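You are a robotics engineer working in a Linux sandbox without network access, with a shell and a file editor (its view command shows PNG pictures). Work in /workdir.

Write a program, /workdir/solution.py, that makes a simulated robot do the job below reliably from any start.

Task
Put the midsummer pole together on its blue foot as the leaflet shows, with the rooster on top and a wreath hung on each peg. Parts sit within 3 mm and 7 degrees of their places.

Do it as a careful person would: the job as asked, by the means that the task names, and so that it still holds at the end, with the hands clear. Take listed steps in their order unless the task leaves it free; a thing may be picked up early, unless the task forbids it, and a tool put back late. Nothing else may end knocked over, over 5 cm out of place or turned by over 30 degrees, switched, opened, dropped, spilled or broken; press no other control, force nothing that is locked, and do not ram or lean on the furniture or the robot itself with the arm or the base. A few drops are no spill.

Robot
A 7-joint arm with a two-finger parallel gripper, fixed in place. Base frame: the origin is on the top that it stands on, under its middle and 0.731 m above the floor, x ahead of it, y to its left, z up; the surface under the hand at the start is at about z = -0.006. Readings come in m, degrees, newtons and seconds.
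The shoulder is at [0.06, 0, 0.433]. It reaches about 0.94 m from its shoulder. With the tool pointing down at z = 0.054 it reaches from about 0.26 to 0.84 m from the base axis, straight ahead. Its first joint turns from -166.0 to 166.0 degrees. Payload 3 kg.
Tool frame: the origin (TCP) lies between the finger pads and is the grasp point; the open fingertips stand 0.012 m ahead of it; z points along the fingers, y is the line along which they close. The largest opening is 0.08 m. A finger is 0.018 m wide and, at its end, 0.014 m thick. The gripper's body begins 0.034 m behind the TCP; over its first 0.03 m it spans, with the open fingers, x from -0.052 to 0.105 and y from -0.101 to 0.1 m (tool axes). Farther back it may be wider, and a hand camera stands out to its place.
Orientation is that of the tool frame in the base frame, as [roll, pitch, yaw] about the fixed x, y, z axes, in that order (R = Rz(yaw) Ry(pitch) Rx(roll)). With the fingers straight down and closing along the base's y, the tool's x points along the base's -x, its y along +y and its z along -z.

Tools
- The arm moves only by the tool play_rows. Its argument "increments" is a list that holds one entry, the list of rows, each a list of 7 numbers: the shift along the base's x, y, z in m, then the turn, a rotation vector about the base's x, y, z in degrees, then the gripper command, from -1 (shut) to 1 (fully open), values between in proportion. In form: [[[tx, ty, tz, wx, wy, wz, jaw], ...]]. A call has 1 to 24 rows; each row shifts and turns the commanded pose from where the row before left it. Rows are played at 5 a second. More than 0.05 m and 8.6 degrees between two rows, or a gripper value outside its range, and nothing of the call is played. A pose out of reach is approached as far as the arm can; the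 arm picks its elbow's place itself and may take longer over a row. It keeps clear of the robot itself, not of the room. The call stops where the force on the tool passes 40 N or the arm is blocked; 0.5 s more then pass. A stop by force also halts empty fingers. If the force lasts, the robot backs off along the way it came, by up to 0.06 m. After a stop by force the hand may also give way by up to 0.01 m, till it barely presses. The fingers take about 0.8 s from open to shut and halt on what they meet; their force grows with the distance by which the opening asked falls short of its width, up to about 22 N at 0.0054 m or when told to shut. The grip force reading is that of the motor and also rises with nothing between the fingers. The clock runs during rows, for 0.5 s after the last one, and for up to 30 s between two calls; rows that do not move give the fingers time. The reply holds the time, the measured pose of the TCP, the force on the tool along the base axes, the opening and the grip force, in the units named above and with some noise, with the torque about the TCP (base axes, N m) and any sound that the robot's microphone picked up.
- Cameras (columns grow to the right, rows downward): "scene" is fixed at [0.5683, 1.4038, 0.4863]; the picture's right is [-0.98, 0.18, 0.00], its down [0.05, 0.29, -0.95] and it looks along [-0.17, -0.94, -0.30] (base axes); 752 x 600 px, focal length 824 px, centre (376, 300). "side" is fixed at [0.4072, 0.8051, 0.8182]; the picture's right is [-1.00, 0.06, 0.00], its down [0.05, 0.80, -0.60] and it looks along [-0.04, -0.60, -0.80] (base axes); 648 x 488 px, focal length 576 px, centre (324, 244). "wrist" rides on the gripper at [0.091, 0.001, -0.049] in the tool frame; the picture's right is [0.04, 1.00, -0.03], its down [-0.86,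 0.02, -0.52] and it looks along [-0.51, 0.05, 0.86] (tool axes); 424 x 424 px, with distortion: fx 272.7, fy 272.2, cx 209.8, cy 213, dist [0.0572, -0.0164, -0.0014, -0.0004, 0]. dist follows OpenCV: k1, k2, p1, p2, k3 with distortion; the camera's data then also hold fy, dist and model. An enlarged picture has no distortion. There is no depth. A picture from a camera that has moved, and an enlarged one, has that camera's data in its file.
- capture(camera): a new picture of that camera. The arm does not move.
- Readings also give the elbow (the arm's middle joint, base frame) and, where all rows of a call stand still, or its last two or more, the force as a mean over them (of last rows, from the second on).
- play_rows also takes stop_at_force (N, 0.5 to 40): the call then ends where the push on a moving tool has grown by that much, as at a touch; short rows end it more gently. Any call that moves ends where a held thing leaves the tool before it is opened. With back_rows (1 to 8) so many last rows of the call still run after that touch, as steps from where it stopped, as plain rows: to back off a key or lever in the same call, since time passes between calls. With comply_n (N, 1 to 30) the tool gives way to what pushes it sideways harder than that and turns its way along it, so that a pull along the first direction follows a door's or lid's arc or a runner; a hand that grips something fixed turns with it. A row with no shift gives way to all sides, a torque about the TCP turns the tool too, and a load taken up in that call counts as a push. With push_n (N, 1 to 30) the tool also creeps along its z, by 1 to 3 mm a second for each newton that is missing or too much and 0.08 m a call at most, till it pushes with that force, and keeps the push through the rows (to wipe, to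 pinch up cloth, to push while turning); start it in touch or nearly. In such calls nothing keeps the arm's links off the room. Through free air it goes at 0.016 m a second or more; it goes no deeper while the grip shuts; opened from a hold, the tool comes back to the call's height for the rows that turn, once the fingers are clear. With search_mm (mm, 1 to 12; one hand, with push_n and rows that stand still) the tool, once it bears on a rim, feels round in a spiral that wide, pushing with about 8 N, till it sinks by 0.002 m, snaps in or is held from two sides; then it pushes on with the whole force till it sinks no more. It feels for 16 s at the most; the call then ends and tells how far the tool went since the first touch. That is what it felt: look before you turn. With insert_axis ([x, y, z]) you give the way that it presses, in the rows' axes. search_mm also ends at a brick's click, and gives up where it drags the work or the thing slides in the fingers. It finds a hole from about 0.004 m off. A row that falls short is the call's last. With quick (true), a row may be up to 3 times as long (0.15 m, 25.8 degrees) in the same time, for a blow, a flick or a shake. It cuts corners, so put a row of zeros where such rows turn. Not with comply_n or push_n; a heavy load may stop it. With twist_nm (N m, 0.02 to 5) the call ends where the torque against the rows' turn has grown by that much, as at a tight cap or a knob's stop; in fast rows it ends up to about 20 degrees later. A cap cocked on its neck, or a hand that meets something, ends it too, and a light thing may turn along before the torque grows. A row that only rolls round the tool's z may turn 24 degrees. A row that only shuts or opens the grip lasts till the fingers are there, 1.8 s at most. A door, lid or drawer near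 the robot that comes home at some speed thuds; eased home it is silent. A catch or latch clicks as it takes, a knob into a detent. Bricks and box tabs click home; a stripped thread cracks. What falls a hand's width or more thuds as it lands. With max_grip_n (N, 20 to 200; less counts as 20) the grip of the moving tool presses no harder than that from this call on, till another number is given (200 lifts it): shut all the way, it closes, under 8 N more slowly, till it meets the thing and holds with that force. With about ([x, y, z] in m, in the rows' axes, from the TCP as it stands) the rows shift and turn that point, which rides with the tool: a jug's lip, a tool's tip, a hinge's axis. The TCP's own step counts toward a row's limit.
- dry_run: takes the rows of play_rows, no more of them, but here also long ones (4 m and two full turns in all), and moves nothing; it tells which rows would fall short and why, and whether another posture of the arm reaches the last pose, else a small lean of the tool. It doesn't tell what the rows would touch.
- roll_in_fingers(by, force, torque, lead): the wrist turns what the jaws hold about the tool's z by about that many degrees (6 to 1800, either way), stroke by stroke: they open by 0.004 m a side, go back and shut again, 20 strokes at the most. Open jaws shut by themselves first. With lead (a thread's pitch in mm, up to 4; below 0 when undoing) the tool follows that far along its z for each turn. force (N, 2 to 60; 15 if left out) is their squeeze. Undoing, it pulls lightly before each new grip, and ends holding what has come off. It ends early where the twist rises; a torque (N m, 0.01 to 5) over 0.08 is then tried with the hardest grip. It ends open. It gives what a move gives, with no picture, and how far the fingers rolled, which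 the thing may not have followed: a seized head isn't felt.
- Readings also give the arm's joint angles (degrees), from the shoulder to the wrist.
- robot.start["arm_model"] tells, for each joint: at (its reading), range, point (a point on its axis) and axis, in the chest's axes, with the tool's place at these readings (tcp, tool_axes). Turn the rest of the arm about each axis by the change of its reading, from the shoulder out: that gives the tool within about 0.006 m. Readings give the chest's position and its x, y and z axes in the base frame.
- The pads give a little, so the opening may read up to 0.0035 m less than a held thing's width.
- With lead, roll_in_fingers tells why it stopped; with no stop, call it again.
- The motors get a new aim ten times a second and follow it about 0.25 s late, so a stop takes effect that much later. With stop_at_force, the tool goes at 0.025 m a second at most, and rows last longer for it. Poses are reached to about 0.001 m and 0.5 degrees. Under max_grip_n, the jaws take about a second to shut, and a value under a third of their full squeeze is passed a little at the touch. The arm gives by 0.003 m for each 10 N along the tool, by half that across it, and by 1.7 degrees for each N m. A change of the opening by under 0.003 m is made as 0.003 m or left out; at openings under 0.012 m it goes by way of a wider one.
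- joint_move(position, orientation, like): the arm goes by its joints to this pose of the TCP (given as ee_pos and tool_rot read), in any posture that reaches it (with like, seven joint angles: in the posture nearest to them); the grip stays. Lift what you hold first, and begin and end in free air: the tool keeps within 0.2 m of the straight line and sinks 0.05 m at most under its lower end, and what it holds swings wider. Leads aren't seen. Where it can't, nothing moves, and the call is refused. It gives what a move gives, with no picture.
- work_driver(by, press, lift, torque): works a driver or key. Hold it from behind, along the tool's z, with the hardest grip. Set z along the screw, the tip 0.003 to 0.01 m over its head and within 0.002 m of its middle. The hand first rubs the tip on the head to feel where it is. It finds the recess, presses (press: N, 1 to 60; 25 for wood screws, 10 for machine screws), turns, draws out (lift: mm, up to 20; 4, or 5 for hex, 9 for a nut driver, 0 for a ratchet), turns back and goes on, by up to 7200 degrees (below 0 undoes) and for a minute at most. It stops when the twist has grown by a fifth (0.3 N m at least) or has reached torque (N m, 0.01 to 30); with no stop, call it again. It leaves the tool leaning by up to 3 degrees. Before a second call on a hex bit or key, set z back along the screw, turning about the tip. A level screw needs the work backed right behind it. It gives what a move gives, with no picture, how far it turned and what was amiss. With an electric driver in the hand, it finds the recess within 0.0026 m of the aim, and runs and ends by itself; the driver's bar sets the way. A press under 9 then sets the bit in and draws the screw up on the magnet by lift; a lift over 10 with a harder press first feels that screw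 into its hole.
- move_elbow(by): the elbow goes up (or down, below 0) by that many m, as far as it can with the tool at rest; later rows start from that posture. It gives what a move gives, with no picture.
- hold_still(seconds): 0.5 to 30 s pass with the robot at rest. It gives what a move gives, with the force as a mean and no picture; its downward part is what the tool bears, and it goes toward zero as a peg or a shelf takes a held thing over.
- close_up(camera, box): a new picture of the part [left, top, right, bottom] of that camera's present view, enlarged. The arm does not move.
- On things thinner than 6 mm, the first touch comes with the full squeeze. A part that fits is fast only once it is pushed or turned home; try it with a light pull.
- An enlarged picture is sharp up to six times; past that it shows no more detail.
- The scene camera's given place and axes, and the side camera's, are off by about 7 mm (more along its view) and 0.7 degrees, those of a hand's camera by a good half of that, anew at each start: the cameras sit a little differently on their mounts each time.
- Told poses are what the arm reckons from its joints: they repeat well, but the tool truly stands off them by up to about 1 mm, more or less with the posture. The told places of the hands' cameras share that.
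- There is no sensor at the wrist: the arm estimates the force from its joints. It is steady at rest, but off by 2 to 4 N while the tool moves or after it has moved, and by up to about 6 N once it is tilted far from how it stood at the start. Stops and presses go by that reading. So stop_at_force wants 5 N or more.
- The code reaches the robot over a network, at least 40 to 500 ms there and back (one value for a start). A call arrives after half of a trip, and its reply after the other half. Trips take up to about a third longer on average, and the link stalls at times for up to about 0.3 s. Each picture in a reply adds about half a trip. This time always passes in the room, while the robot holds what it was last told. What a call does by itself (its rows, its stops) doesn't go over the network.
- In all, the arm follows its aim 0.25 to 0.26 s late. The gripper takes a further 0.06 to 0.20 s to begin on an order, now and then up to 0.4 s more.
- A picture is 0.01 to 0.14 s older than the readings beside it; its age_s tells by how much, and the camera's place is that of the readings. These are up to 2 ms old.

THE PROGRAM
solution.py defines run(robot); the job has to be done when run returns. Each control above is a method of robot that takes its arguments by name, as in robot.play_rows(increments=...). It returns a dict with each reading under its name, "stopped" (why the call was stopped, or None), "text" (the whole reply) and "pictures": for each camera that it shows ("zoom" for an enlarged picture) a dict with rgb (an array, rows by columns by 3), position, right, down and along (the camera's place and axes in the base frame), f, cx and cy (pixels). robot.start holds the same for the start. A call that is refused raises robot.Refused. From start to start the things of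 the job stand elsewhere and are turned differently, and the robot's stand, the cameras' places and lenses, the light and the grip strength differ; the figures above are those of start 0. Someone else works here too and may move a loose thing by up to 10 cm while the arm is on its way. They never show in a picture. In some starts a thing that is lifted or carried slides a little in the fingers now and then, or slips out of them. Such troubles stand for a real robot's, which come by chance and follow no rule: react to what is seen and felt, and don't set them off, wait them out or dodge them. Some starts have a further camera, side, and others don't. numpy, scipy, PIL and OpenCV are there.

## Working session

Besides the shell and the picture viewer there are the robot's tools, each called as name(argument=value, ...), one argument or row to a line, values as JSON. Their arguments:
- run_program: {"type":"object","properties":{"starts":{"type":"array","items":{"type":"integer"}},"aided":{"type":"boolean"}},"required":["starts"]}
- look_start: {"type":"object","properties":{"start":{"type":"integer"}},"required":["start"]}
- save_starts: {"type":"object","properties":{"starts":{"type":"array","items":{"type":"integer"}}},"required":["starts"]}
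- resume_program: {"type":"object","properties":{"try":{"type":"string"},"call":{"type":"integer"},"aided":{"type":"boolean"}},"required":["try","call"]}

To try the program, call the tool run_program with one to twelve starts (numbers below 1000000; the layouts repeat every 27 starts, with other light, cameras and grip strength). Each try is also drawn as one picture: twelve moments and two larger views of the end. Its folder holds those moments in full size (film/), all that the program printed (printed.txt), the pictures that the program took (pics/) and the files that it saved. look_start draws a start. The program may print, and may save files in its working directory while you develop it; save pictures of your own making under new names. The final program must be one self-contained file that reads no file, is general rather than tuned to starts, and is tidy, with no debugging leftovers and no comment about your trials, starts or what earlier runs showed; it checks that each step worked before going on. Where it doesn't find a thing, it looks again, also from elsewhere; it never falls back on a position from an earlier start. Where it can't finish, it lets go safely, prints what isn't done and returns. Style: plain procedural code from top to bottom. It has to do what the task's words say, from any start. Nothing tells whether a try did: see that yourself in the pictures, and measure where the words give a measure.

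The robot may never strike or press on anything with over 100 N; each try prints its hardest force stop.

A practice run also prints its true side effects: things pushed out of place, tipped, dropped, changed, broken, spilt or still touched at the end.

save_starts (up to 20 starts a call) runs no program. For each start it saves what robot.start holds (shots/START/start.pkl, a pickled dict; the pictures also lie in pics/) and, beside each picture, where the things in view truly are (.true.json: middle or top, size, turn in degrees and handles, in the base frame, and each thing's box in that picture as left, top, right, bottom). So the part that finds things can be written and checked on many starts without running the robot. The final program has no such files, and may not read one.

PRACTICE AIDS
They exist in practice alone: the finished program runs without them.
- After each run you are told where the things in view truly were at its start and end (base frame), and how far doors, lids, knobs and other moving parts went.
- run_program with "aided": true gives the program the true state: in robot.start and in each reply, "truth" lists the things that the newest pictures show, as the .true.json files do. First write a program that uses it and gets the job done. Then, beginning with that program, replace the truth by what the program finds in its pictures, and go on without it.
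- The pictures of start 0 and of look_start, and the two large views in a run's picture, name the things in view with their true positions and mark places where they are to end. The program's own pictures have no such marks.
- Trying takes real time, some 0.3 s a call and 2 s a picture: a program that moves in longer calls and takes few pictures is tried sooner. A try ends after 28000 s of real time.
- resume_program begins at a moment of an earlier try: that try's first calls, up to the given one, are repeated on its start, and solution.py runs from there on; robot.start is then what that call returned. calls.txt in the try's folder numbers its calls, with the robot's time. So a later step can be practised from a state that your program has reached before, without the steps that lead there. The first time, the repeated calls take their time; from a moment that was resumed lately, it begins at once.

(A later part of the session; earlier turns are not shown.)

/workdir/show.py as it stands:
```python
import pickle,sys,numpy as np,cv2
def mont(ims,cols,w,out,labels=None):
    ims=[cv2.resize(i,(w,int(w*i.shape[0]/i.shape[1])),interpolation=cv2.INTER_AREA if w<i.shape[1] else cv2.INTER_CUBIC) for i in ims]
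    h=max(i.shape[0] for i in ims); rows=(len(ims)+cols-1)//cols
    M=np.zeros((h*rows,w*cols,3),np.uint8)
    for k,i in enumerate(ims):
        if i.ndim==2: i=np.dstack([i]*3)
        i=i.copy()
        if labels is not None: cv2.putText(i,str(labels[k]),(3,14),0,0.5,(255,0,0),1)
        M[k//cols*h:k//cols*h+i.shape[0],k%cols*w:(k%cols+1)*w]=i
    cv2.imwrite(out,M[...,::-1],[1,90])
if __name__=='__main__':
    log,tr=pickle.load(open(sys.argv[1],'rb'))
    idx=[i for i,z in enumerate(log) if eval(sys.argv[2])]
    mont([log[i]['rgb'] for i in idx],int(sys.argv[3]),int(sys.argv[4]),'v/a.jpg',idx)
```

```bash
cd /workdir && cat src/e_survey.py src/f_plan.py
```

```text
def look_down(w, spot, heading, tilt):
    """A wide picture of the desk round a spot; the heading counts from the arm's direction."""
    azimuth = np.degrees(np.arctan2(*(spot - SHOULDER)[::-1]))
    travel(w, above(w, aimed(w, np.r_[spot, w["ground"] + 0.015], azimuth + heading, tilt, 0.35), 0.24))
    return take_view(w, "wrist")


def likely_feet(w, views):
    """Poses at which the views seem to show the foot, with their scores, the best first."""
    found = []
    for score, pose in candidates(w, "foot", views, coloured_spots(w, BLUE, views, SHOULDER, 0.85), [0])[:5]:
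        pose, shares = measure(w, "foot", pose, views, (10, 10, 3, 0.1, 0.1, 8), (8, 5, 3, 3))
        found.append((score * shares.max(), pose))
    return sorted(found, key=lambda entry: -entry[0])


def find_foot(w):
    """Look with the hand's camera where the fixed one hints at the foot, then all round."""
    hints = [pose[:2, 3] for _, pose in likely_feet(w, [take_view(w, "scene")])[:2]]
    round_about = [SHOULDER + about("z", angle)[:2, 0] * 0.45 for angle in (0, 40, 80, -40, -80)]
    for spot in hints + round_about:
        w["strip"] = (spot, spot)
        try:
            found = likely_feet(w, [look_down(w, spot, 180, 5)])
        except Trouble:
            continue
        if found and found[0][0] > 0.35:
            w["poses"]["foot"] = found[0][1]
            return
    raise Trouble("the foot was not found")


def calibrate(w, views):
    """Fit the foot's pose, and how the hand's camera truly sits, to views from several sides."""
    foot = w["poses"]["foot"]
    views = [{**with_others(w, view, "foot"), "number": number} for number, view in enumerate(views)]

    def placed(x, view):
        slack = frame(x[10:].reshape(-1, 3)[view["number"]] * MM)
        return inverse(view["told"] @ frame(x[4:7] * MM, x[7:10])) @ slack @ foot @ frame(x[:3] * MM, UP * x[3])

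    spread = [10, 10, 10, 5, 3, 3, 5, 0.5, 0.5, 0.5] + [0.2] * 3 * len(views)
    x, shares = fit_outline(views, placed, spread, (20, 12, 8, 4, 2, 1, 1))
    if len(views) < 3 or shares.min() < 0.45:
        raise Trouble("the pictures of the foot disagree")
    w["fixes"]["wrist"] = frame(x[4:7] * MM, x[7:10])
    w["poses"]["foot"] = foot @ frame(x[:3] * MM, UP * x[3])
    w["ground"] = w["poses"]["foot"][2, 3]


def align_scene(w):
    """Correct the fixed camera's pose by where it sees the foot."""
    foot = w["poses"]["foot"]
    view = with_others(w, take_view(w, "scene", skin_of("foot", foot), 0.04), "foot")
    x, shares = fit_outline([view], lambda x, view: inverse(frame(x[:3] * MM, x[3:])) @ eye(w, view) @ foot,
                            (7, 7, 12, 0.7, 0.7, 0.7), (35, 25, 15, 8, 4, 2, 1.5, 1.5))
    if shares[0] > 0.4:
        w["fixes"]["scene"] = w["fixes"]["scene"] @ frame(x[:3] * MM, x[3:])
        w["cameras"] = ["scene", "wrist"]


def desk_map(w, views, height):
    """The desk round the foot as if seen from straight above, and the place of each pixel."""
    ticks = np.arange(-230, 231) * 0.002
    places = np.dstack(np.meshgrid(ticks, ticks, height)) + w["poses"]["foot"][:3, 3]
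    layers, count = [], 0
    for view in views:
        local = carry(eye(w, view), places)
        spots = pixels(view, local).astype(np.float32)
        seen = in_picture(view, spots)
        seen[seen] = unhidden([(view["hand"], eye(w, view) @ view["tool"])], local[seen])
        layers.append(np.where(seen[..., None], cv2.remap(view["rgb"], spots, None, cv2.INTER_LINEAR), 255))
        count = count + seen
    picture = np.take_along_axis(np.sort(layers, axis=0), count[None, ..., None] // 2, axis=0)[0]
    picture[count == 0] = np.median(picture[count > 0], axis=0)
    return picture.astype(np.float32), places


def find_board(w, views):
    """The rectangle round the foot that stands out most from the desk."""
    picture = cv2.resize(desk_map(w, views, 0)[0], (231, 231), interpolation=cv2.INTER_AREA)
    sizes = [tuple(int(half / 0.004) * 2 + 1 + grown for half in BOARD_HALF) for grown in (-6, 0, 6)]
    best = 0
    for angle in range(180):
        turned = cv2.warpAffine(picture, cv2.getRotationMatrix2D((115, 115), angle, 1), (231, 231))
        sums = [cv2.boxFilter(turned, -1, size, normalize=False)[85:146, 65:166] for size in sizes]
        inside, outside = np.diff(sums, axis=0) / np.diff(np.prod(sizes, axis=1))[:, None, None, None]
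        contrast = np.linalg.norm(inside - outside, axis=2)
        if contrast.max() > best:
            best, (row, column) = contrast.max(), np.unravel_index(contrast.argmax(), contrast.shape)
            w["board"] = frame(w["poses"]["foot"][:3, 3]) @ about("z", angle) @ at(4 * (column - 50), 4 * (row - 30), 0)
    w["strip"] = carry(w["board"], [(-0.27, 0, 0), (0.27, 0, 0)])[:, :2]


def inside_board(w, points):
    """How far points lie inside the board's edge."""
    return (BOARD_HALF - np.abs(carry(inverse(w["board"]), points)[..., :2])).min(-1)


def find_clutter(w, views):
    """Mark the low fittings of the board, and the tray beside it, as things to keep off."""
    picture, places = desk_map(w, views, 0.014)
    sharp = np.linalg.norm(cv2.morphologyEx(picture, cv2.MORPH_GRADIENT, np.ones((3, 3))), axis=2) > 75
    spots = places[sharp & (inside_board(w, places) > 0.015)]
    parts = cKDTree(np.vstack([skin_of(name, pose)[:, :2] for name, pose in w["poses"].items()]))
    spots = spots[parts.query(spots[:, :2])[0] > 0.012]
    w["fittings"] = np.vstack([spots + UP * rise for rise in (-0.006, 0.006)])
    picture, places = desk_map(w, views, 0.04)
    blue = cv2.morphologyEx(colour_maps(picture)[..., BLUE], cv2.MORPH_OPEN, np.ones((9, 9))) > 0.7
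    w["clutter"] = places[::4, ::4][(blue & (inside_board(w, places) < -0.015))[::4, ::4]]


def recognise(w, views):
    """Find in wide views the parts that are not yet on the foot; tells whether all are there."""
    loose = [name for name in ("crossbar", "pole", "spire", "first wreath", "second wreath", "garland", "rooster")
             if name not in w["mounted"]]
    w["poses"] = {name: w["poses"][name] for name in w["mounted"]}
    spots = {colour: coloured_spots(w, colour, views, w["board"][:2, 3], 0.48) for colour in (GREEN, GOLD)}
    for least, upright in ((0.55, True), (0.3, True), (0.3, False), (0.18, False)):
        for name in [name for name in loose if name not in w["poses"]]:
            kind = kind_of(name)
            taken = cKDTree(np.vstack([skin_of(other, pose) for other, pose in w["poses"].items()]))
            free = [spot for spot in spots[COLOUR.get(kind, GREEN)] if inside_board(w, np.r_[spot, 0]) > -0.2
                    and taken.query(np.r_[spot, w["ground"] + 0.01])[0] > 0.012][:12]
            for score, pose in candidates(w, kind, views, free, range(1 if upright else len(RESTS[kind])))[:3]:
                if score > least and np.mean(taken.query(skin_of(name, pose))[0] < 0.003) < 0.1:
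                    w["poses"][name] = pose
                    break
    return all(name in w["poses"] for name in loose)


def follow_foot(w, views):
    """If the foot has been moved, move with it all that stands on it."""
    old = w["poses"]["foot"]
    for score, pose in likely_feet(w, views)[:1]:
        new = min((pose @ turn for turn in QUARTERS), key=lambda pose: apart(pose, old)[1])
        if score > 0.2 and np.any(apart(new, old) > np.array([0.004, 3])):
            for name in w["mounted"]:
                w["poses"][name] = new @ inverse(old) @ w["poses"][name]


def take_stock(w, views=()):
    """Look over the board for the loose parts, and round about it if one is missing."""
    views = list(views)
    for stations in ([(-190, 0), (190, 0)], [(0, 0), (-260, 100), (-260, -100), (260, -100), (260, 100)]):
        for x, y in stations:
            taken = []
            for _ in range(3 if y == 0 else 2):
                try:
                    go_and_face(w, None, carry(w["board"], [(x * MM, y * MM, 0.02)]), 0.33, taken)
                except Trouble:
                    break
                taken.append(take_view(w, "wrist"))
            views += taken
        follow_foot(w, views)
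        find_board(w, views)
        if recognise(w, views):
            break
    find_clutter(w, views)


def get_bearings(w):
    """Find the foot, the board and the parts, and correct the poses of the cameras."""
    w["poses"] = {}
    glide(w, above(w, tool_pose(w), SAFE_HEIGHT), 0.03)
    find_foot(w)
    foot, wide, close = w["poses"]["foot"], [], []
    for heading, tilt in ((90, 25), (180, 40), (180, 5), (270, 25), (355, 5)):
        try:
            wide.append(look_down(w, foot[:2, 3], heading, tilt))
        except Trouble:
            continue
        close.append(take_view(w, "wrist", skin_of("foot", foot), 0.022))
    calibrate(w, close)
    find_board(w, wide)
    take_stock(w, wide)
    points, near = skin_of("foot", w["poses"]["foot"]), []
    for _ in range(4):
        go_and_face(w, "foot", points, 0.17, near)
        near.append(take_view(w, "wrist", points))
    calibrate(w, close + near)
    glide(w, above(w, tool_pose(w), 0.2), 0.03)
    align_scene(w)


# ---------------------------------------------------------------- choosing grips

# Where a part may be gripped: a frame whose y is the line of closing, the width (mm), a reluctance.
GRIPS = {
    "pole": [(at(0, 0, 143), 8.5, 0)] + [(about("z", angle) @ at(0, 0, 112), 12, 3) for angle in (0, 30, 60)],
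    "garland": [(about("z", angle) @ at(0, 0, 4.5), 55, 0) for angle in range(0, 90, 18)],
    "crossbar": [(at(x, 0, 10), 18, abs(x) / 10) for x in (0, -20, 20, -36, 36)]
    + [(at(x, 0, 7.5) @ about("x", 90), 15, 4) for x in (-22, 22)],
    "spire": [(about("z", angle) @ at(0, 0, 36), 12, 0) for angle in (0, 30, 60)] + [(at(0, 0, 14), 18, 0)],
    "rooster": [(at(0, 0, 24), 12, 0), (at(10, 0, 32), 12, 2), (at(-12, 0, 31), 12, 2),
                (at(0, 0, 8) @ about("z", 90), 12, 4)],
    "wreath": [(at(22.1, 0, 0) @ about("y", roll) @ about("x", 90), 9, reluctance)
               for roll, reluctance in ((0, 0), (-20, 6), (20, 6), (90, 16))] + [(np.eye(4), 53, 2)],
}
# Where on the pads the part may lie, and a reluctance.
BITES = [(at(0, 0, 4), 0), (at(0, 0, 8.5), 1), (at(-6, 0, 9.5), 2)]
RELEASE_OPENING = 0.007


def holds_of(kind):
    """The poses of the tool, in a part's frame, at which only the pads touch it."""
    holds = []
    for (place, width, reluctance), (bite, extra), angle, flip in product(GRIPS[kind], BITES, range(0, 360, 15), (0, 180)):
        hold = place @ about("y", angle) @ about("z", flip) @ inverse(bite)
        fingers, body = hand_gaps(hold, width * MM, SKIN[kind])
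        if fingers > -1.2 * MM and body > 4 * MM:
            holds.append((hold, width * MM, reluctance + extra))
    return holds


HOLDS = {kind: holds_of(kind) for kind in GRIPS}


def seat_of(w, name):
    """The frame of the place where a part belongs."""
    parent, place, _ = SEATS[name]
    return w["poses"][parent] @ place


def way_in(name):
    """The part's poses, in the frame of its seat, from just clear of it to where it is let go."""
    depth = SEATS[name][2]
    stages = [(0, 0, depth + 5), (0, 0, depth / 2), (0, 0, 0)] if depth else [(0, -23, 7), (0, 0, 7), (0, 0, 1.5)]
    return [at(*stage) @ RESTS[kind_of(name)][0][0] for stage in stages]


def strain(w, stages, points, spare=0.0):
    """How awkward it is for the hand to pass through these poses and openings; infinite if it can't."""
    cost = 0
    for tool, opening in stages:
        fingers, body = np.array(hand_gaps(tool, opening, points)) - spare
        if fingers < 0.8 * MM or body < 3 * MM:
            return np.inf
        cost = max(cost, 4 * (1 - fingers / 0.004), 5 * (1 - body / 0.012))
    postures = [posture(w, tool) for tool, _ in (stages[0], stages[-2], stages[-1])]
    if any(joints is None for joints in postures) or np.ptp(postures, axis=0).max() > 45:
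        return np.inf
    gap = min(forearm_gap(w, joints, points) for joints in postures)
    return np.inf if gap < 0.004 else cost + max(0, 5 * (1 - gap / 0.02)) + 30 * overreach(w, stages[0][0])


def lean_cost(tool):
    return 5 * (1 + tool[2, 2]) + 3 * abs(tool[2, 1])


def cheapest(options, full_cost, limit):
    """The best of (rough cost, tool) options under a limit; the full cost adds to the rough one."""
    best = (np.inf, None)
    for rough, tool in options:
        if rough >= min(best[0], limit):
            break
        best = min(best, (rough + full_cost(tool), tool), key=lambda entry: entry[0])
    return best


def ways_to_take(w, name, hold, width, floor):
    tools = w["poses"][name] @ ALIKE[kind_of(name)] @ hold
    heights = hand_heights(tools, width) - floor
    fit = (tools[:, 2, 2] < -0.45) & (heights[:, :FINGERS].min(1) > 0.4 * MM) & (heights[:, FINGERS:].min(1) > 6 * MM)
    return sorted([(lean_cost(tool), tool) for tool in tools[fit]], key=lambda entry: entry[0])


def ways_to_put(w, name, hold):
    scene = np.array(w["robot"].start["pictures"]["scene"]["along"])
    tools = seat_of(w, name) @ way_in(name)[-1] @ ALIKE[kind_of(name)] @ hold
    options = [(lean_cost(tool) + 0.5 * abs(tool[:3, 0] @ scene), tool) for tool in tools if tool[2, 2] < 0.1]
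    return sorted(options, key=lambda entry: entry[0])


def opening_for(tool, width, points):
    """How wide to open for a grip: less so where a neighbour stands close."""
    return width + np.clip(hand_gaps(tool, width, points)[0], 0.006, 0.014)


def strain_of_taking(w, tool, width, points):
    opening = opening_for(tool, width, points)
    crowded = min(hand_gaps(tool, opening, w["fittings"])) < 0.003
    return 8 * crowded + strain(w, [(frame(UP * rise) @ tool, opening) for rise in (0, 0.025, 0.05)], points)


def strain_of_putting(w, name, tool, width, points):
    if min(hand_gaps(tool, width + RELEASE_OPENING, points[:300])) < 0 \
            or hand_heights(tool, width).min() < w["ground"] + 0.025:
        return np.inf
    seat, way = seat_of(w, name), way_in(name)
    leaving = [(tool @ at(0, 0, -back), width + RELEASE_OPENING) for back in (0, 20, 45)]
    coming = [(seat @ stage @ inverse(seat @ way[-1]) @ tool, width) for stage in way[:2]]
    return strain(w, [*leaving[:2], coming[1], coming[0], leaving[2]], points, 2.5 * MM)


def nearest_first(points, pose):
    distances = np.linalg.norm(points - pose[:3, 3], axis=1)
    return points[np.argsort(distances)][:np.sum(distances < 0.33)]


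def plan_grip(w, name, limit=np.inf):
    """The handiest grip with which a part can be both taken and put on."""
    here, there = (nearest_first(obstacles(w, but=name), pose) for pose in (w["poses"][name], seat_of(w, name)))
    floor, rough = skin_of(name, w["poses"][name])[:, 2].min(), []
    for hold, width, reluctance in HOLDS[kind_of(name)]:
        taking = ways_to_take(w, name, hold, width, floor)
        putting = ways_to_put(w, name, hold) if taking else []
        if putting:
            rough.append((reluctance + taking[0][0] + putting[0][0], reluctance, width, taking, putting))
    best = {"cost": np.inf}
    for bound, reluctance, width, taking, putting in sorted(rough, key=lambda entry: entry[0]):
        if bound >= limit:
            break
        put_cost, put = cheapest(putting, lambda tool: strain_of_putting(w, name, tool, width, there),
                                 limit - reluctance - taking[0][0])
        take_cost, take = cheapest(taking, lambda tool: strain_of_taking(w, tool, width, here),
                                   limit - reluctance - put_cost)
        if reluctance + take_cost + put_cost < limit:
            limit = reluctance + take_cost + put_cost
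            best = {"cost": limit, "take": take, "put": put, "width": width}
    return best


def rehearse(w, limit):
    """How awkward the steps would be that depend on which way the pegs face."""
    w, total = {**w, "poses": dict(w["poses"])}, 0
    for name in SEATS:
        if name in w["poses"] and ALIKE[kind_of(name)] is not QUARTERS:
            total += min(plan_grip(w, name, min(limit - total, 40))["cost"], 40)
        w["poses"][name] = seat_of(w, name) @ way_in(name)[-1]
    return total


def choose_facing(w):
    """The foot's four sides are alike: let the pegs face the one that is handiest to work at."""
    foot, best = w["poses"]["foot"], np.inf
    for pose in sorted(foot @ QUARTERS, key=lambda pose: -pose[:2, 1] @ (foot[:2, 3] - SHOULDER)):
        cost = rehearse({**w, "poses": {**w["poses"], "foot": pose}}, best)
        if cost < best:
            best, w["poses"]["foot"] = cost, pose
```

```bash
cd /workdir && cat src/g_work.py
```

```text
# ---------------------------------------------------------------- taking a part

# The turns about the vertical to try, since a wide view doesn't tell them apart.
DOUBTS = {"pole": range(0, 90, 18), "garland": range(0, 90, 10), "crossbar": (0, 180),
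          "spire": range(0, 90, 18), "rooster": (0, 180), "wreath": (0,)}


def refit(w, name, pose, views, reaches):
    """Measure a loose part; if it then stands flat on the board, take it to do so exactly."""
    pose, shares = measure(w, name, pose, views, (5, 5, 4, 3, 3, 8), reaches)
    axis = np.abs(pose[2, :3]).argmax()
    lean = np.degrees(np.cross(pose[:3, axis] * np.sign(pose[2, axis]), UP))
    if kind_of(name) != "wreath" and np.linalg.norm(lean) < 3:
        pivot = frame(middle_of(name, pose))
        pose = pivot @ frame(turn=lean) @ inverse(pivot) @ pose
        height = skin_of(name, pose)[:, 2].min() - w["ground"]
        for level in (0, -BOARD_THICKNESS):
            if abs(height - level) < 0.002:
                return measure(w, name, frame(UP * (level - height)) @ pose, views, (3, 3, 0.4, 0.1, 0.1, 5), (2, 1))
    return pose, shares


def locate(w, name):
    """Measure a loose part closely from two sides; returns the views."""
    kind, views = kind_of(name), []
    for _ in range(2):
        points = skin_of(name, w["poses"][name])
        go_and_face(w, name, points, 0.24 if kind in ("pole", "crossbar") else 0.18, views)
        views.append(take_view(w, "wrist", points, 0.014))
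    pivot = frame(carry(w["poses"][name], coloured_core(kind)[1]))
    trials = [measure(w, name, pivot @ about("z", angle) @ inverse(pivot) @ w["poses"][name], views,
                      (5, 5, 4, 3, 3, 8), (8, 4, 2, 1)) for angle in DOUBTS[kind]]
    pose, shares = refit(w, name, max(trials, key=lambda trial: trial[1].mean())[0], views, (2, 1))
    if shares.min() < 0.33:
        del w["poses"][name]
        raise Trouble(f"the {name} is not where it was seen")
    w["poses"][name] = pose
    return views


def look_again(w, name, views):
    """Add a view of a loose part from where the hand is, and make sure that it is still there."""
    old = w["poses"][name]
    views.append(take_view(w, "wrist", skin_of(name, old)))
    pose, shares = refit(w, name, old, views, (2, 1))
    if shares[-1] < 0.3:
        del w["poses"][name]
        raise Trouble(f"the {name} has been moved")
    w["poses"][name] = pose
    return pose


def settle(w, goal):
    """Creep up on a pose till the readings say that the tool is there."""
    for _ in range(3):
        if np.all(apart(tool_pose(w), goal) < np.array([0.3 * MM, 0.25])):
            break
        glide(w, goal, 0.008)


def headroom(w, name):
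    """How far a part is to be lifted: less where it lies under the edge of the robot's stand."""
    points, low, high = skin_of(name, w["poses"][name]), STAND_POINTS.min(0) - 0.012, STAND_POINTS.max(0) + 0.012
    under = np.all((points[:, :2] > low[:2]) & (points[:, :2] < high[:2]), axis=1)
    return (low[2] - points[under, 2]).min(initial=0.05)


def close_on(w, name, hold, width):
    """Shut the fingers on a part, which they centre between them."""
    set_opening(w, 0)
    if abs(w["reading"]["width"] + 0.001 - width) > 0.0035:
        raise Trouble(f"the fingers did not get the {name} squarely")
    change = inverse(tool_pose(w)) @ w["poses"][name] @ hold
    w["grip"] = frame(change[:3, 3] * (1, 0, 1), turn_between(np.eye(4), change) * (0, 1, 0)) @ inverse(hold)
    w["held"], w["held width"] = name, w["reading"]["width"]


def pick(w, name):
    """Grip a loose part and lift it."""
    views = locate(w, name)
    plan = plan_grip(w, name)
    if plan["cost"] == np.inf:
        raise Trouble(f"there is no way to grip the {name}")
    hold = inverse(w["poses"][name]) @ plan["take"]
    clear = max(skin_of(name, w["poses"][name])[:, 2].max() + 0.012, w["ground"] + 0.035)
    rise = frame(UP * min(0.05, clear - hand_heights(plan["take"], 0).min()))
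    opening = opening_for(plan["take"], plan["width"], obstacles(w, but=name))
    set_opening(w, max(opening, 0.04))
    travel(w, rise @ plan["take"])
    tool = look_again(w, name, views) @ hold
    set_opening(w, opening)
    glide(w, rise @ tool)
    try:
        if glide(w, tool, 0.004, stop_at_force=7):
            raise Trouble(f"the hand met something on its way to the {name}")
        settle(w, look_again(w, name, views) @ hold)
        close_on(w, name, hold, plan["width"])
    except Trouble:
        set_opening(w, opening)
        glide(w, rise @ tool)
        raise
    w["turn"] = inverse(seat_of(w, name) @ way_in(name)[-1]) @ plan["put"] @ inverse(hold)
    glide(w, frame(UP * headroom(w, name)) @ tool_pose(w), 0.006)


def take_off(w, name):
    """Grip a part that sits badly just as it was held before, and draw it off again."""
    hold, w["turn"], width = w["holds"].pop(name)
    tool = w["poses"][name] @ w["turn"] @ hold
    set_opening(w, width + 0.01)
    travel(w, tool @ at(0, 0, -45))
    glide(w, tool, 0.004, stop_at_force=7)
    close_on(w, name, w["turn"] @ hold, width)
    w["grip"] = w["grip"] @ w["turn"]
    for stage in way_in(name)[0 if SEATS[name][2] else 1::-1]:
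        glide(w, tool_for(w, name, stage), 0.003)
    glide(w, tool_for(w, name, clear_of_seat(name)), 0.006)


# ---------------------------------------------------------------- lining it up

# How far (degrees) a part that is held by round faces may have tipped, and spun about its own axis.
ROUND = {"garland": (1.5, 5), "spire": (0.2, 6), "wreath": (4, 0.1)}
# How a part may have slid between the pads: along x and z (mm), and about y (degrees).
SLIDES = [at(x, 0, z) @ about("y", angle) for x, z, angle in product((0, -6, 6), (0, -6, 6), (0, -12, 12))]


def shift_of_stack(w, view, spread, reaches):
    """How far the parts on the foot seem shifted in a view, and how well they fit then."""
    entries = [{**with_others(w, view, name), "pose": w["poses"][name]}
               for name in w["mounted"][1:5] or ["foot"]]
    x, shares = fit_outline(entries, lambda x, entry: eye(w, view) @ frame(x * MM) @ entry["pose"], spread, reaches)
    return frame(x * MM), shares.max()


def sight_stack(w, views):
    """Correct where the seat is by the hand's camera, and then the fixed camera by the seat."""
    shift, share = shift_of_stack(w, views["wrist"], (1, 1, 0.4), (3, 2, 1, 1))
    if share < 0.4:
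        w["foot known"] = False
        raise Trouble("the foot is not where it was")
    for name in w["mounted"][1:] or ["foot"]:
        w["poses"][name] = shift @ w["poses"][name]
    if "scene" in views:
        shift, share = shift_of_stack(w, views["scene"], (2, 2, 2), (4, 2, 1, 1))
        if share > 0.5:
            w["fixes"]["scene"] = inverse(eye(w, views["scene"]) @ shift @ views["scene"]["told"])
        else:
            del views["scene"]


def sight_grip(w, name, views):
    """Measure how the held part sits between the pads."""
    entries = [{**with_others(w, view, name), "eye": eye(w, view) @ view["tool"]} for view in views.values()]
    tip, spin = ROUND.get(kind_of(name), (0.2, 0.5))
    guesses = [slide @ w["grip"] for slide in SLIDES] + [w["grip"] @ about("z", k * spin) for k in (-4, -2, 2, 4)]
    trials = []
    for guess in guesses:
        def grip(x):
            return frame(x[:3] * MM, x[3:6]) @ guess @ about("z", x[6])

        x, shares = fit_outline(entries, lambda x, entry: entry["eye"] @ grip(x),
                                (1.5, 0.3, 1.5, tip, 2, tip, spin), (5, 3, 2, 1, 1))
        trials.append((shares.mean() + 0.05 * (not trials), grip(x), shares))
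        if len(trials) == 1 and shares.min() > 0.62 and np.abs(x[:6]).max() < 2:
            break
    w["grip"] = max(trials, key=lambda trial: trial[0])[1]
    return len(trials), max(trials, key=lambda trial: trial[0])[2]


def joint_points(w, name):
    """Points round the place where the held part meets its seat."""
    if kind_of(name) == "wreath":
        return carry(seat_of(w, name), block((-28, 28), (-30, 18), (-20, 35)) * MM)
    return carry(seat_of(w, name) @ at(0, 0, SEATS[name][2]), block((-18, 18), (-18, 18), (-35, 25)) * MM)


def joint_views(w, name, cameras):
    points = np.vstack([joint_points(w, name), skin_of(name, tool_pose(w) @ w["grip"])])
    return {camera: take_view(w, camera, points) for camera in cameras}


def tool_for(w, name, stage):
    """The tool's pose that has the held part at a stage of its way in."""
    return seat_of(w, name) @ stage @ w["turn"] @ inverse(w["grip"])


def clear_of_seat(name):
    return (at(0, 0, 15) if SEATS[name][2] else at(0, -15, 0)) @ way_in(name)[0]


def line_up(w, name):
    """Bring the held part to just before its seat, measuring both till they are in line."""
    entry, clear = way_in(name)[0], clear_of_seat(name)
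    besides = [tool_for(w, name, clear) @ at(0, y, 0) for y in ((35, -35, 0) if SEATS[name][2] else (0,))]
    travel(w, next((tool for tool in besides[:-1] if route_to(w, tool)), besides[-1]))
    views = joint_views(w, name, w["cameras"])
    sight_stack(w, views)
    sight_grip(w, name, views)
    glide(w, tool_for(w, name, clear), 0.01)
    for _ in range(3):
        settle(w, tool_for(w, name, entry))
        sight_grip(w, name, joint_views(w, name, views))
        if apart(tool_pose(w), tool_for(w, name, entry))[0] < 1.5 * MM:
            break
    settle(w, tool_for(w, name, entry))


# ---------------------------------------------------------------- putting it on

def short_of_seat(w, name):
    """How far (mm) the held part still is above its place."""
    return (inverse(seat_of(w, name)) @ tool_pose(w) @ w["grip"])[2, 3] / MM


def slide_on(w, name):
    """Lower the held part onto its seat and press it home; where it catches, ease it a little aside."""
    depth = SEATS[name][2]
    lip = [(58, 2.5), (52, 0.8)] if name == "garland" else []
    stages = [(depth - 4, 0.8), *lip, (3, 2.5), (-5, 0.8)]
    nudges = [(0, 0)] + [about("z", angle)[:2, 0] * size for size in (0.7, 1.4) for angle in (0, 180, 90, 270)]
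    while stages and nudges:
        height, stride = stages[0]
        if not glide(w, tool_for(w, name, at(*nudges[0], height)), stride * MM, stop_at_force=6.5):
            del stages[0]
        elif short_of_seat(w, name) < 2.5:
            play(w, [(0, 0, -MM, 0, 0, 0)] * 4 + [np.zeros(6)] * 2 + [(0, 0, 1.8 * MM, 0, 0, 0)] * 2)
            return
        else:
            del nudges[0]
            for nudge in nudges[:1]:
                glide(w, tool_for(w, name, at(*nudge, short_of_seat(w, name) + 1.5)), MM)
    glide(w, tool_for(w, name, at(0, 0, depth + 20)), 0.004)
    raise Trouble(f"the {name} did not go on")


def hang(w, name):
    """Pass the held wreath over its peg's head and lower it onto the peg."""
    for stage in way_in(name)[1:]:
        glide(w, tool_for(w, name, stage), 0.003)
    settle(w, tool_for(w, name, way_in(name)[-1]))


def let_go(w):
    name, w["held"] = w["held"], None
    w["poses"][name] = tool_pose(w) @ w["grip"]
    w["holds"][name] = inverse(w["grip"]), w["turn"], w["held width"]
    set_opening(w, w["held width"] + RELEASE_OPENING)
    glide(w, tool_pose(w) @ at(0, 0, -45), 0.006)


# ---------------------------------------------------------------- checking the work

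# How far each part may be from its place: sideways and up (mm), tilted and turned (degrees).
PLAY = {"foot": (3, 0.3, 0.02, 2), "pole": (0.5, 0.3, 0.3, 0.3), "garland": (1, 1, 1, 4), "crossbar": (1, 1, 0.7, 3),
        "spire": (0.5, 1, 0.3, 3), "rooster": (1, 1, 1, 5), "wreath": (3, 2, 3, 5)}


def place_of(w, name):
    return seat_of(w, name) @ RESTS[kind_of(name)][0][0]


def misplacement(w, name):
    """How far (mm and degrees) a part is from its place."""
    pose = inverse(place_of(w, name)) @ w["poses"][name]
    if kind_of(name) == "wreath":
        return np.linalg.norm(pose[:3, 3]) / MM, np.degrees(np.arccos(min(1, abs(pose[2, 2]))))
    return np.linalg.norm(pose[:3, 3]) / MM, min(apart(pose, turn)[1] for turn in ALIKE[name])


def wrong_ways(name):
    """How a part may have come to sit on its seat, other than as it should."""
    if kind_of(name) == "wreath":
        return [at(0, y, 0) @ about("z", angle) @ about("x", 90) for y, angle in product((-6, 3), (0, -20, 20))]
    return [at(0, 0, z) for z in range(5, SEATS[name][2] + 3, 5)] + [about("z", angle) for angle in range(15, 360, 15)]


def inspect(w, name):
    """Look at a part on the foot from two sides, measure all that are on it, and tell if it is there."""
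    names = [other for other in ["foot", *SEATS] if other in w["mounted"] + [name]]
    own, views = skin_of(name, w["poses"][name]), []
    whole = np.vstack([skin_of(other, w["poses"][other]) for other in names])
    for _ in range(2):
        go_and_face(w, name, own, 0.22, views)
        if not views and not w["held"]:
            set_opening(w, 0.08)
        views += [take_view(w, "wrist", points, 0.01) for points in (whole, own)]
    seen = {}
    for other in names:
        aside, up, tilt, turn = PLAY[kind_of(other)]
        pictures, spread = views[other == name::2], (aside, aside, up, tilt, tilt, turn)
        trials = [measure(w, other, w["poses"][other] if other == "foot" else place_of(w, other), pictures, spread)]
        if other == name != "foot" and trials[0][1].mean() < 0.55:
            trials += [measure(w, name, seat_of(w, name) @ way, pictures, spread) for way in wrong_ways(name)]
        w["poses"][other], seen[other] = max(trials, key=lambda trial: trial[1].mean())
    w["seen"] = seen
    return seen[name].mean() > 0.4


def mount(w, name):
    """Put one part on, going on from wherever it is now, and check the result."""
    if name not in w["poses"]:
        take_stock(w)
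        if name not in w["poses"]:
            raise Trouble(f"the {name} was not found")
    if name in w["holds"]:
        take_off(w, name)
    elif not w["held"]:
        pick(w, name)
    line_up(w, name)
    (slide_on if SEATS[name][2] else hang)(w, name)
    let_go(w)
    if not inspect(w, name):
        del w["poses"][name], w["holds"][name]
        raise Trouble(f"the {name} did not stay on")
    if np.any(misplacement(w, name) > np.array([2.5, 5])):
        raise Trouble(f"the {name} does not sit well")
    w["mounted"].append(name)


def new_world(robot):
    start = robot.start
    return {"robot": robot, "reading": start, "opening": 0.08, "held": None, "poses": {}, "mounted": ["foot"],
            "holds": {}, "ground": 0.0, "clutter": np.zeros((0, 3)), "cameras": ["wrist"],
            "mount": inverse(pose_read(start)) @ told_pose(start["pictures"]["wrist"]),
            "fixes": {"scene": np.eye(4), "wrist": np.eye(4)}}


def run(robot):
    w = new_world(robot)
    get_bearings(w)
    choose_facing(w)
    for name in SEATS:
        for attempt in range(4):
            try:
                mount(w, name)
                break
            except Trouble as trouble:
                print(trouble)
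        else:
            return
```

```bash
cd /workdir && cat dev/hooks.py dev/env.py dev/t12.py dev/par.sh dev/t10.py; ls runs
```

```text
import pickle,time
np.set_printoptions(precision=2,suppress=True,linewidth=200)
NAMES={'pole foot':'foot','leafy pole':'pole','spoked garland':'garland','leafy crossbar':'crossbar','pole spire':'spire','gilt rooster':'rooster','flower wreath':'wreath'}
def truepose(t):
    k=NAMES[t['name']]; c=np.array(t['centre'])
    T=frame(c)@about('z',t['yaw'])
    if k=='wreath': return T@about('x',90)
    return T@at(*dict(foot=(0,0,-20),pole=(0,0,-81.5),garland=(0,0,-7),crossbar=(0,11,-7.5),spire=(0,0,-31.5),rooster=(0.7,0,-21))[k])
def trueposes(things):
    out={};ws=0
    for t in things:
        if t['name'] in NAMES:
            n=NAMES[t['name']]
            if n=='wreath': n=['first','second'][ws]+' wreath'; ws+=1
            out[n]=truepose(t)
    return out
import traceback
D=dict(log=[],w=None,stack=[],truth={},events=[])
def world_copy(w): return {k:(dict(v) if isinstance(v,dict) else list(v) if isinstance(v,list) else v) for k,v in w.items() if k not in('robot','reading')}|{'reading':{k:w['reading'][k] for k in('ee_pos','tool_rot','width','clock','joint angles')}}
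def truth_now(w):
    if 'truth' not in w['robot'].start: return {}
    new=trueposes(w['robot'].capture(camera='scene')['truth'])
    if 'first wreath' in new and 'second wreath' not in new: del new['first wreath']
    D['truth'].update(new); return D['truth']
def err(w,n):
    if n not in w['poses']: return 'unknown'
    P=tool_pose(w)@w['grip'] if n==w['held'] else w['poses'][n]; k=kind_of(n)
    c=[T for m,T in D['truth'].items() if kind_of(m)==k]
    if not c: return str(middle_of(n,P)*1000)
    T=min(c,key=lambda T:apart(T,P)[0]); T=min((T@a for a in ALIKE[k]),key=lambda T:apart(T,P)[1])
    return '%s %s'%(((middle_of(n,P)-middle_of(n,T))*1000).round(1),turn_between(T,P).round(1))
def wrap(fn,after=None,before=None):
    f=globals()[fn]
    def g(w,*a,**k):
        D['w']=w; D['stack'].append(fn+(':'+a[0] if a and isinstance(a[0],str) else '')); t=time.process_time()
        b=before(w,*a) if before else None
        try: r=f(w,*a,**k)
        finally: D['stack'].pop()
        if after: after(w,r,b,time.process_time()-t,*a)
        return r
    globals()[fn]=g
def _tv(w,v,b,t,*a):
    v['id']=len(D['log'])
    D['log'].append({**v,'rgb':cv2.imencode('.jpg',v['rgb'],[1,97,cv2.IMWRITE_JPEG_SAMPLING_FACTOR,0x111111])[1],'tag':'/'.join(D['stack']),'wide':len(a)<2})
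wrap('take_view',_tv)
def event(fn):
    def b(w,*a):
        a=[[v['id'] for v in x] if isinstance(x,list) and x and isinstance(x[0],dict) else {c:v['id'] for c,v in x.items()} if isinstance(x,dict) else x for x in a]
        D['events'].append((fn,world_copy(w),a,dict(D['truth']))); return world_copy(w)
    return b
def clk(w): return '[%.0f]'%w['reading']['clock']
def _gb(w,r,b,t):
    truth_now(w); print(clk(w),'bearings',w['cameras'],'fix',w['fixes']['wrist'][:3,3]*1000,turn_between(np.eye(4),w['fixes']['wrist']),'foot',err(w,'foot'),'cpu %.0f'%t)
wrap('get_bearings',_gb)
wrap('calibrate',None,event('calibrate'))
def _rec(w,r,b,t,*a):
    truth_now(w); print(clk(w),'recognise',r,'cpu %.0f'%t,' '.join(n[:3]+err(w,n).split(']')[0]+']' for n in w['poses']))
wrap('recognise',_rec,event('recognise'))
def _loc(w,r,b,t,n,*a):
    truth_now(w); print(clk(w),'locate',n,err(w,n),D['sh'],'cpu %.0f'%t)
wrap('locate',_loc)
def _rf(w,r,b,t,*a): D['sh']=r[1]
wrap('refit',_rf,event('refit'))
def _la(w,r,b,t,n,*a):
    if D['sh'].min()<0.55: print(clk(w),'  again',err(w,n),D['sh'])
wrap('look_again',_la)
def desc(T): return 'h%d t%d'%((np.degrees(np.arctan2(T[0,1],-T[1,1]))-np.degrees(np.arctan2(T[1,3],T[0,3]-0.06)))%360, np.round(np.degrees(np.arctan2(T[2,0],-T[2,2]))))
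def _pg(w,r,b,t,n,*a):
    if 'choose_facing' not in D['stack']: print(clk(w),'  plan %.1f'%r['cost'],*((desc(r['take']),desc(r['put']),(inverse(w['poses'][n])@r['take'])[:3,3]*1000) if 'take' in r else ()),'cpu %.0f'%t)
wrap('plan_grip',_pg); wrap('choose_facing',lambda w,r,b,t:print('facing cpu %.0f'%t))
def _pk(w,r,b,t,n,*a):
    truth_now(w); print(clk(w),'  picked, width %.1f'%(1000*w['held width']),err(w,n))
wrap('pick',_pk)
def r1(v): return str(np.round(v,1)+0).replace('  ',' ')
def _ss(w,r,b,t,view,*a): D['ss']=D.get('ss','')+' %s%s%.2f'%(view['camera'][0],r1(r[0][:3,3]*1000),r[1])
wrap('shift_of_stack',_ss); wrap('sight_stack',None,event('sight_stack'))
def _sg(w,r,b,t,n,views):
    g0,g1=b['grip'],w['grip']; print(clk(w),'  e%d'%(len(D['events'])-1),'grip',r1((g1[:3,3]-g0[:3,3])*1000),r1(turn_between(g0,g1)),*r,D.pop('ss',''))
wrap('sight_grip',_sg,event('sight_grip'))
def _in(w,r,b,t,n,*a):
    tr=truth_now(w); print(clk(w),'  e%d'%(len(D['events'])-1),'inspect',r,'err',err(w,n),' '.join('%s%s'%(m[:2],sh)+('%.1f/%.0f'%misplacement(w,m) if m!='foot' else '') for m,sh in w['seen'].items()))
    if tr: print('      true:',' '.join('%s%s%d'%(m[:2],((inverse(frame(tr['foot'][:3,3]-w['poses']['foot'][:3,3])@w['poses']['foot'])@tr[m])[:3,3]*1000).round(0).astype(int),turn_between(w['poses']['foot']@RESTS[kind_of(m)][0][0],tr[m])[2]) for m in tr if m!='foot' and (kind_of(m)==kind_of(n) or n=='second wreath')))
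wrap('inspect',_in,event('inspect')); wrap('line_up')
def _note(w,r):
    for k in r:
        if 'sound' in k or 'heard' in k: print('     SOUND',r['clock'],r[k])
    if r['stopped']: print('     stop',r['clock'],r['stopped'][:16] if 'changed' in r['stopped'] else r['stopped'],r['force'],'short %.1f'%short_of_seat({**w,'reading':r},w['held']) if w['held'] else '')
wrap('note',None,_note)
_run=run
def run(robot):
    if 'truth' in robot.start: D['truth']=trueposes(robot.start['truth'])
    import io,contextlib,sys
    out=io.StringIO()
    with contextlib.redirect_stdout(out):
        try: _run(robot)
        except Exception: traceback.print_exc(file=sys.stdout)
    open('out.txt','w').write(out.getvalue())
    print('\n'.join(l for l in out.getvalue().splitlines() if (l[0] not in '[ ' and not l.startswith('facing')) or 'SOUND' in l))
    pickle.dump((D['log'],D['events']),open('log.pkl','wb'))
import glob
for f in sorted(glob.glob('/workdir/src/*.py')): exec(compile(open(f).read(),f,'exec'))
import pickle,time,sys
from show import mont
np.set_printoptions(precision=2,suppress=True,linewidth=200)
def draw(view,kind,pose,im=None,k=2,col=(255,0,0)):
    s=outline(view,kind,pose,view.get('others',[]))
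    if im is None: im=cv2.resize(view['rgb'],None,fx=k,fy=k,interpolation=cv2.INTER_CUBIC)
    for p in pixels(view,carry(pose,s[:,:3])): cv2.circle(im,tuple((((p+0.5)*k-0.5)*16).astype(int)),24,col,-1,cv2.LINE_AA,4)
    return im
import json,os
NAMES={'pole foot':'foot','leafy pole':'pole','spoked garland':'garland','leafy crossbar':'crossbar','pole spire':'spire','gilt rooster':'rooster','flower wreath':'wreath'}
def truepose(t):
    k=NAMES[t['name']]; c=np.array(t['centre'])
    T=frame(c)@about('z',t['yaw'])
    if k=='wreath': return T@about('x',90)
    return T@at(*dict(foot=(0,0,-20),pole=(0,0,-81.5),garland=(0,0,-7),crossbar=(0,11,-7.5),spire=(0,0,-31.5),rooster=(0.7,0,-21))[k])
def trueposes(things):
    out={};ws=0
    for t in things:
        if t['name'] in NAMES:
            n=NAMES[t['name']]
            if n=='wreath': n=['first','second'][ws]+' wreath'; ws+=1
            out[n]=truepose(t)
    return out
def shot(s):
    st=pickle.load(open(f'shots/{s}/start.pkl','rb'))
    best={}
    for c in ('scene','side'):
        p=trueposes(json.load(open(f'shots/{s}/pics/000_{c}.true.json'))['things'])
        if len(p)>len(best): best=p
    return st,best
class Fake:
    class Refused(Exception): pass
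    def __init__(s,st): s.start=st; s.T=pose_read(st); s.q=np.array(st['joint angles'],float); s.width=0.08; s.clock=0; s.n=0
    def read(s):
        s.clock+=1
        return {'ee_pos':s.T[:3,3].copy(),'tool_rot':Rotation.from_matrix(s.T[:3,:3]).as_euler('xyz',degrees=True),'joint angles':s.q.copy(),'width':s.width,'stopped':None,'clock':s.clock,'force':[0,0,0]}
    def joint_move(s,position,orientation,like):
        s.T=pose_read({'ee_pos':position,'tool_rot':orientation}); s.q=np.array(like); s.n+=1; return s.read()
def fake_world(s,poses=None):
    st,tr=shot(s); r=Fake(st); tr=poses or tr
    w=dict(robot=r,reading=st,opening=0.08,held=None,grip=None,clutter=np.zeros((0,3)),poses=tr,ground=tr['foot'][2,3],mount=inverse(pose_read(st))@told_pose(st['pictures']['wrist']),fixes={c:np.eye(4) for c in st['pictures']})
    P=np.array([p[:2,3] for p in tr.values()]); m=P.mean(0); u=np.linalg.svd(P-m)[2][0]; q=(P-m)@u; w['strip']=(m+u*q.min(),m+u*q.max())
    return w
def put(w,T):
    r=w['robot']; r.T=T; r.q=posture(w,T); w['reading']=r.read()
def load(d):
    log,ev=pickle.load(open(glob.glob('runs/'+d+'/log.pkl')[0],'rb'))
    for v in log: v['rgb']=cv2.imdecode(v['rgb'],1)
    return log,ev
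def overlay(w,v):
    im=None
    for n in w['poses']:
        P=v['tool']@w['grip'] if n==w['held'] else w['poses'][n]
        im=draw(with_others(w,v,n),kind_of(n),eye(w,v)@P,im,col=(255,0,0) if n in w['mounted'] else (255,0,255))
    return im
# dry rehearsal of all routes, no vision
exec(open('dev/env.py').read())
def desc(T): 
    return 'h%dt%d'%((np.degrees(np.arctan2(T[0,1],-T[1,1]))-np.degrees(np.arctan2(T[1,3],T[0,3]-0.06)))%360, np.round(np.degrees(np.arctan2(T[2,0],-T[2,2]))))+('r%d'%np.degrees(np.arcsin(T[2,1])) if abs(T[2,1])>0.1 else '')
def fv(w): return {'camera':'wrist','told':tool_pose(w)@w['mount']}
def tr(tag,f,*a):
    t=time.time()
    try: f(*a)
    except Trouble as e: print('!!',tag,e,end=' '); return False
    if time.time()-t>8: print('(slow',tag,'%.0f)'%(time.time()-t),end='')
    return True
_rt=route_to
def route_to(w,goal):
    r=_rt(w,goal)
    if not r:
        pts=obstacles(w); here=tool_pose(w); q=np.array(w['reading']['joint angles']); qg=posture(w,goal)
        print('\n  noroute',w['held'],'here',here[:3,3],desc(here),q,'goal',goal[:3,3],desc(goal),qg, *(() if qg is None or q.ndim==0 else ('room %.3f %.3f'%(room(w,here,q,pts),room(w,goal,qg,pts)),overreach(w,here),overreach(w,goal))))
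        pickle.dump(({k:v for k,v in w.items() if k!='robot'},goal),open('v/nr%d.pkl'%s,'wb'))
    return r
for s in SS:
    w=fake_world(s); w['fittings']=np.zeros((0,3)); t=time.time(); w['mounted']=['foot']
    if SWAP: w['poses']['first wreath'],w['poses']['second wreath']=w['poses']['second wreath'],w['poses']['first wreath']
    choose_facing(w); print(s,'%.0fs'%(time.time()-t),end=' '); r=w['robot']
    for n in SEATS:
        vs=[]; r.width=0.08; w['reading']=r.read()
        for _ in range(2): tr(n+' look',go_and_face,w,n,skin_of(n,w['poses'][n]),0.24 if n in('pole','crossbar') else 0.18,vs); vs.append(fv(w))
        p=plan_grip(w,n)
        if p['cost']>11: print('|',n[:2],'%.0f'%p['cost'],('w%d '%(p['width']*1000)+desc(p['take'])+'>'+desc(p['put']) if 'take' in p else ''),end='')
        if 'take' in p:
            hold=inverse(w['poses'][n])@p['take']
            clear = max(skin_of(n, w["poses"][n])[:, 2].max() + 0.012, w["ground"] + 0.035)
            rise = frame(UP * min(0.05, clear - hand_heights(p["take"], 0).min()))
            r.width=max(0.04,p['width']+0.014); w['reading']=r.read()
            tr(n+' take',travel,w,rise@p['take'])
            r.width=p['width']; put(w,frame(UP*headroom(w,n))@p['take']); w['held']=n; w['grip']=inverse(hold)
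            w['turn']=inverse(seat_of(w,n)@way_in(n)[-1])@p['put']@inverse(hold)
            clear=(at(0,0,15) if SEATS[n][2] else at(0,-15,0))@way_in(n)[0]
            besides=[tool_for(w,n,clear)@at(0,y,0) for y in ((35,-35,0) if SEATS[n][2] else (0,))]
            k=next((k for k,tool in enumerate(besides) if route_to(w,tool)),None)
            if k is None or k==2: print('!!',n,'besides',k,end=' ')
            w['held']=None; r.width+=0.007; put(w,p['put']@at(0,0,-45))
        w['poses'][n]=seat_of(w,n)@RESTS[kind_of(n)][0][0]; w['mounted'].append(n); vs=[]
        for _ in range(2): tr(n+' inspect',go_and_face,w,n,skin_of(n,w['poses'][n]),0.22,vs); vs+=[fv(w)]*2
    print('moves',r.n,'%.0fs'%(time.time()-t),flush=True)
#!/bin/bash
# usage: par.sh script 'prefix'
cd /workdir
(echo "SS=range(0,27,2);$2"; cat $1) | OMP_NUM_THREADS=1 python3 - > v/p1.txt 2>&1 &
(echo "SS=range(1,27,2);$2"; cat $1) | OMP_NUM_THREADS=1 python3 - > v/p2.txt 2>&1; wait; cat v/p1.txt v/p2.txt
exec(open('dev/env.py').read())
def desc(T): 
    return 'h%dt%d'%((np.degrees(np.arctan2(T[0,1],-T[1,1]))-np.degrees(np.arctan2(T[1,3],T[0,3]-0.06)))%360, np.round(np.degrees(np.arctan2(T[2,0],-T[2,2]))))+('r%d'%np.degrees(np.arcsin(T[2,1])) if abs(T[2,1])>0.1 else '')
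for s in SS:
    w=fake_world(s); w['fittings']=np.zeros((0,3)); t=time.time()
    choose_facing(w); F=w['poses']['foot']; d=F[:2,3]-SHOULDER
    print(s,'f%d'%np.degrees(np.arctan2(d[0]*F[1,1]-d[1]*F[0,1],d@F[:2,1])),'%.0fs'%(time.time()-t),end=' ')
    for n in SEATS:
        p=plan_grip(w,n)
        if p['cost']>1.5: print('|',n[:2],'%.0f'%p['cost'],('w%d '%(p['width']*1000)+desc(p['take'])+'>'+desc(p['put']) if 'take' in p else ''),end='')
        w['poses'][n]=seat_of(w,n)@way_in(n)[-1]
    print()
003_start5
004_start5
006_start2
007_start6
008_start6
009_start1
009_start24
009_start6
010_start0
010_start21
010_start3
010_start9
011_start4
012_start4
013_start0
013_start4
014_start4
015_start4
016_start4
017_start1
017_start11
017_start2
017_start4
017_start6
```

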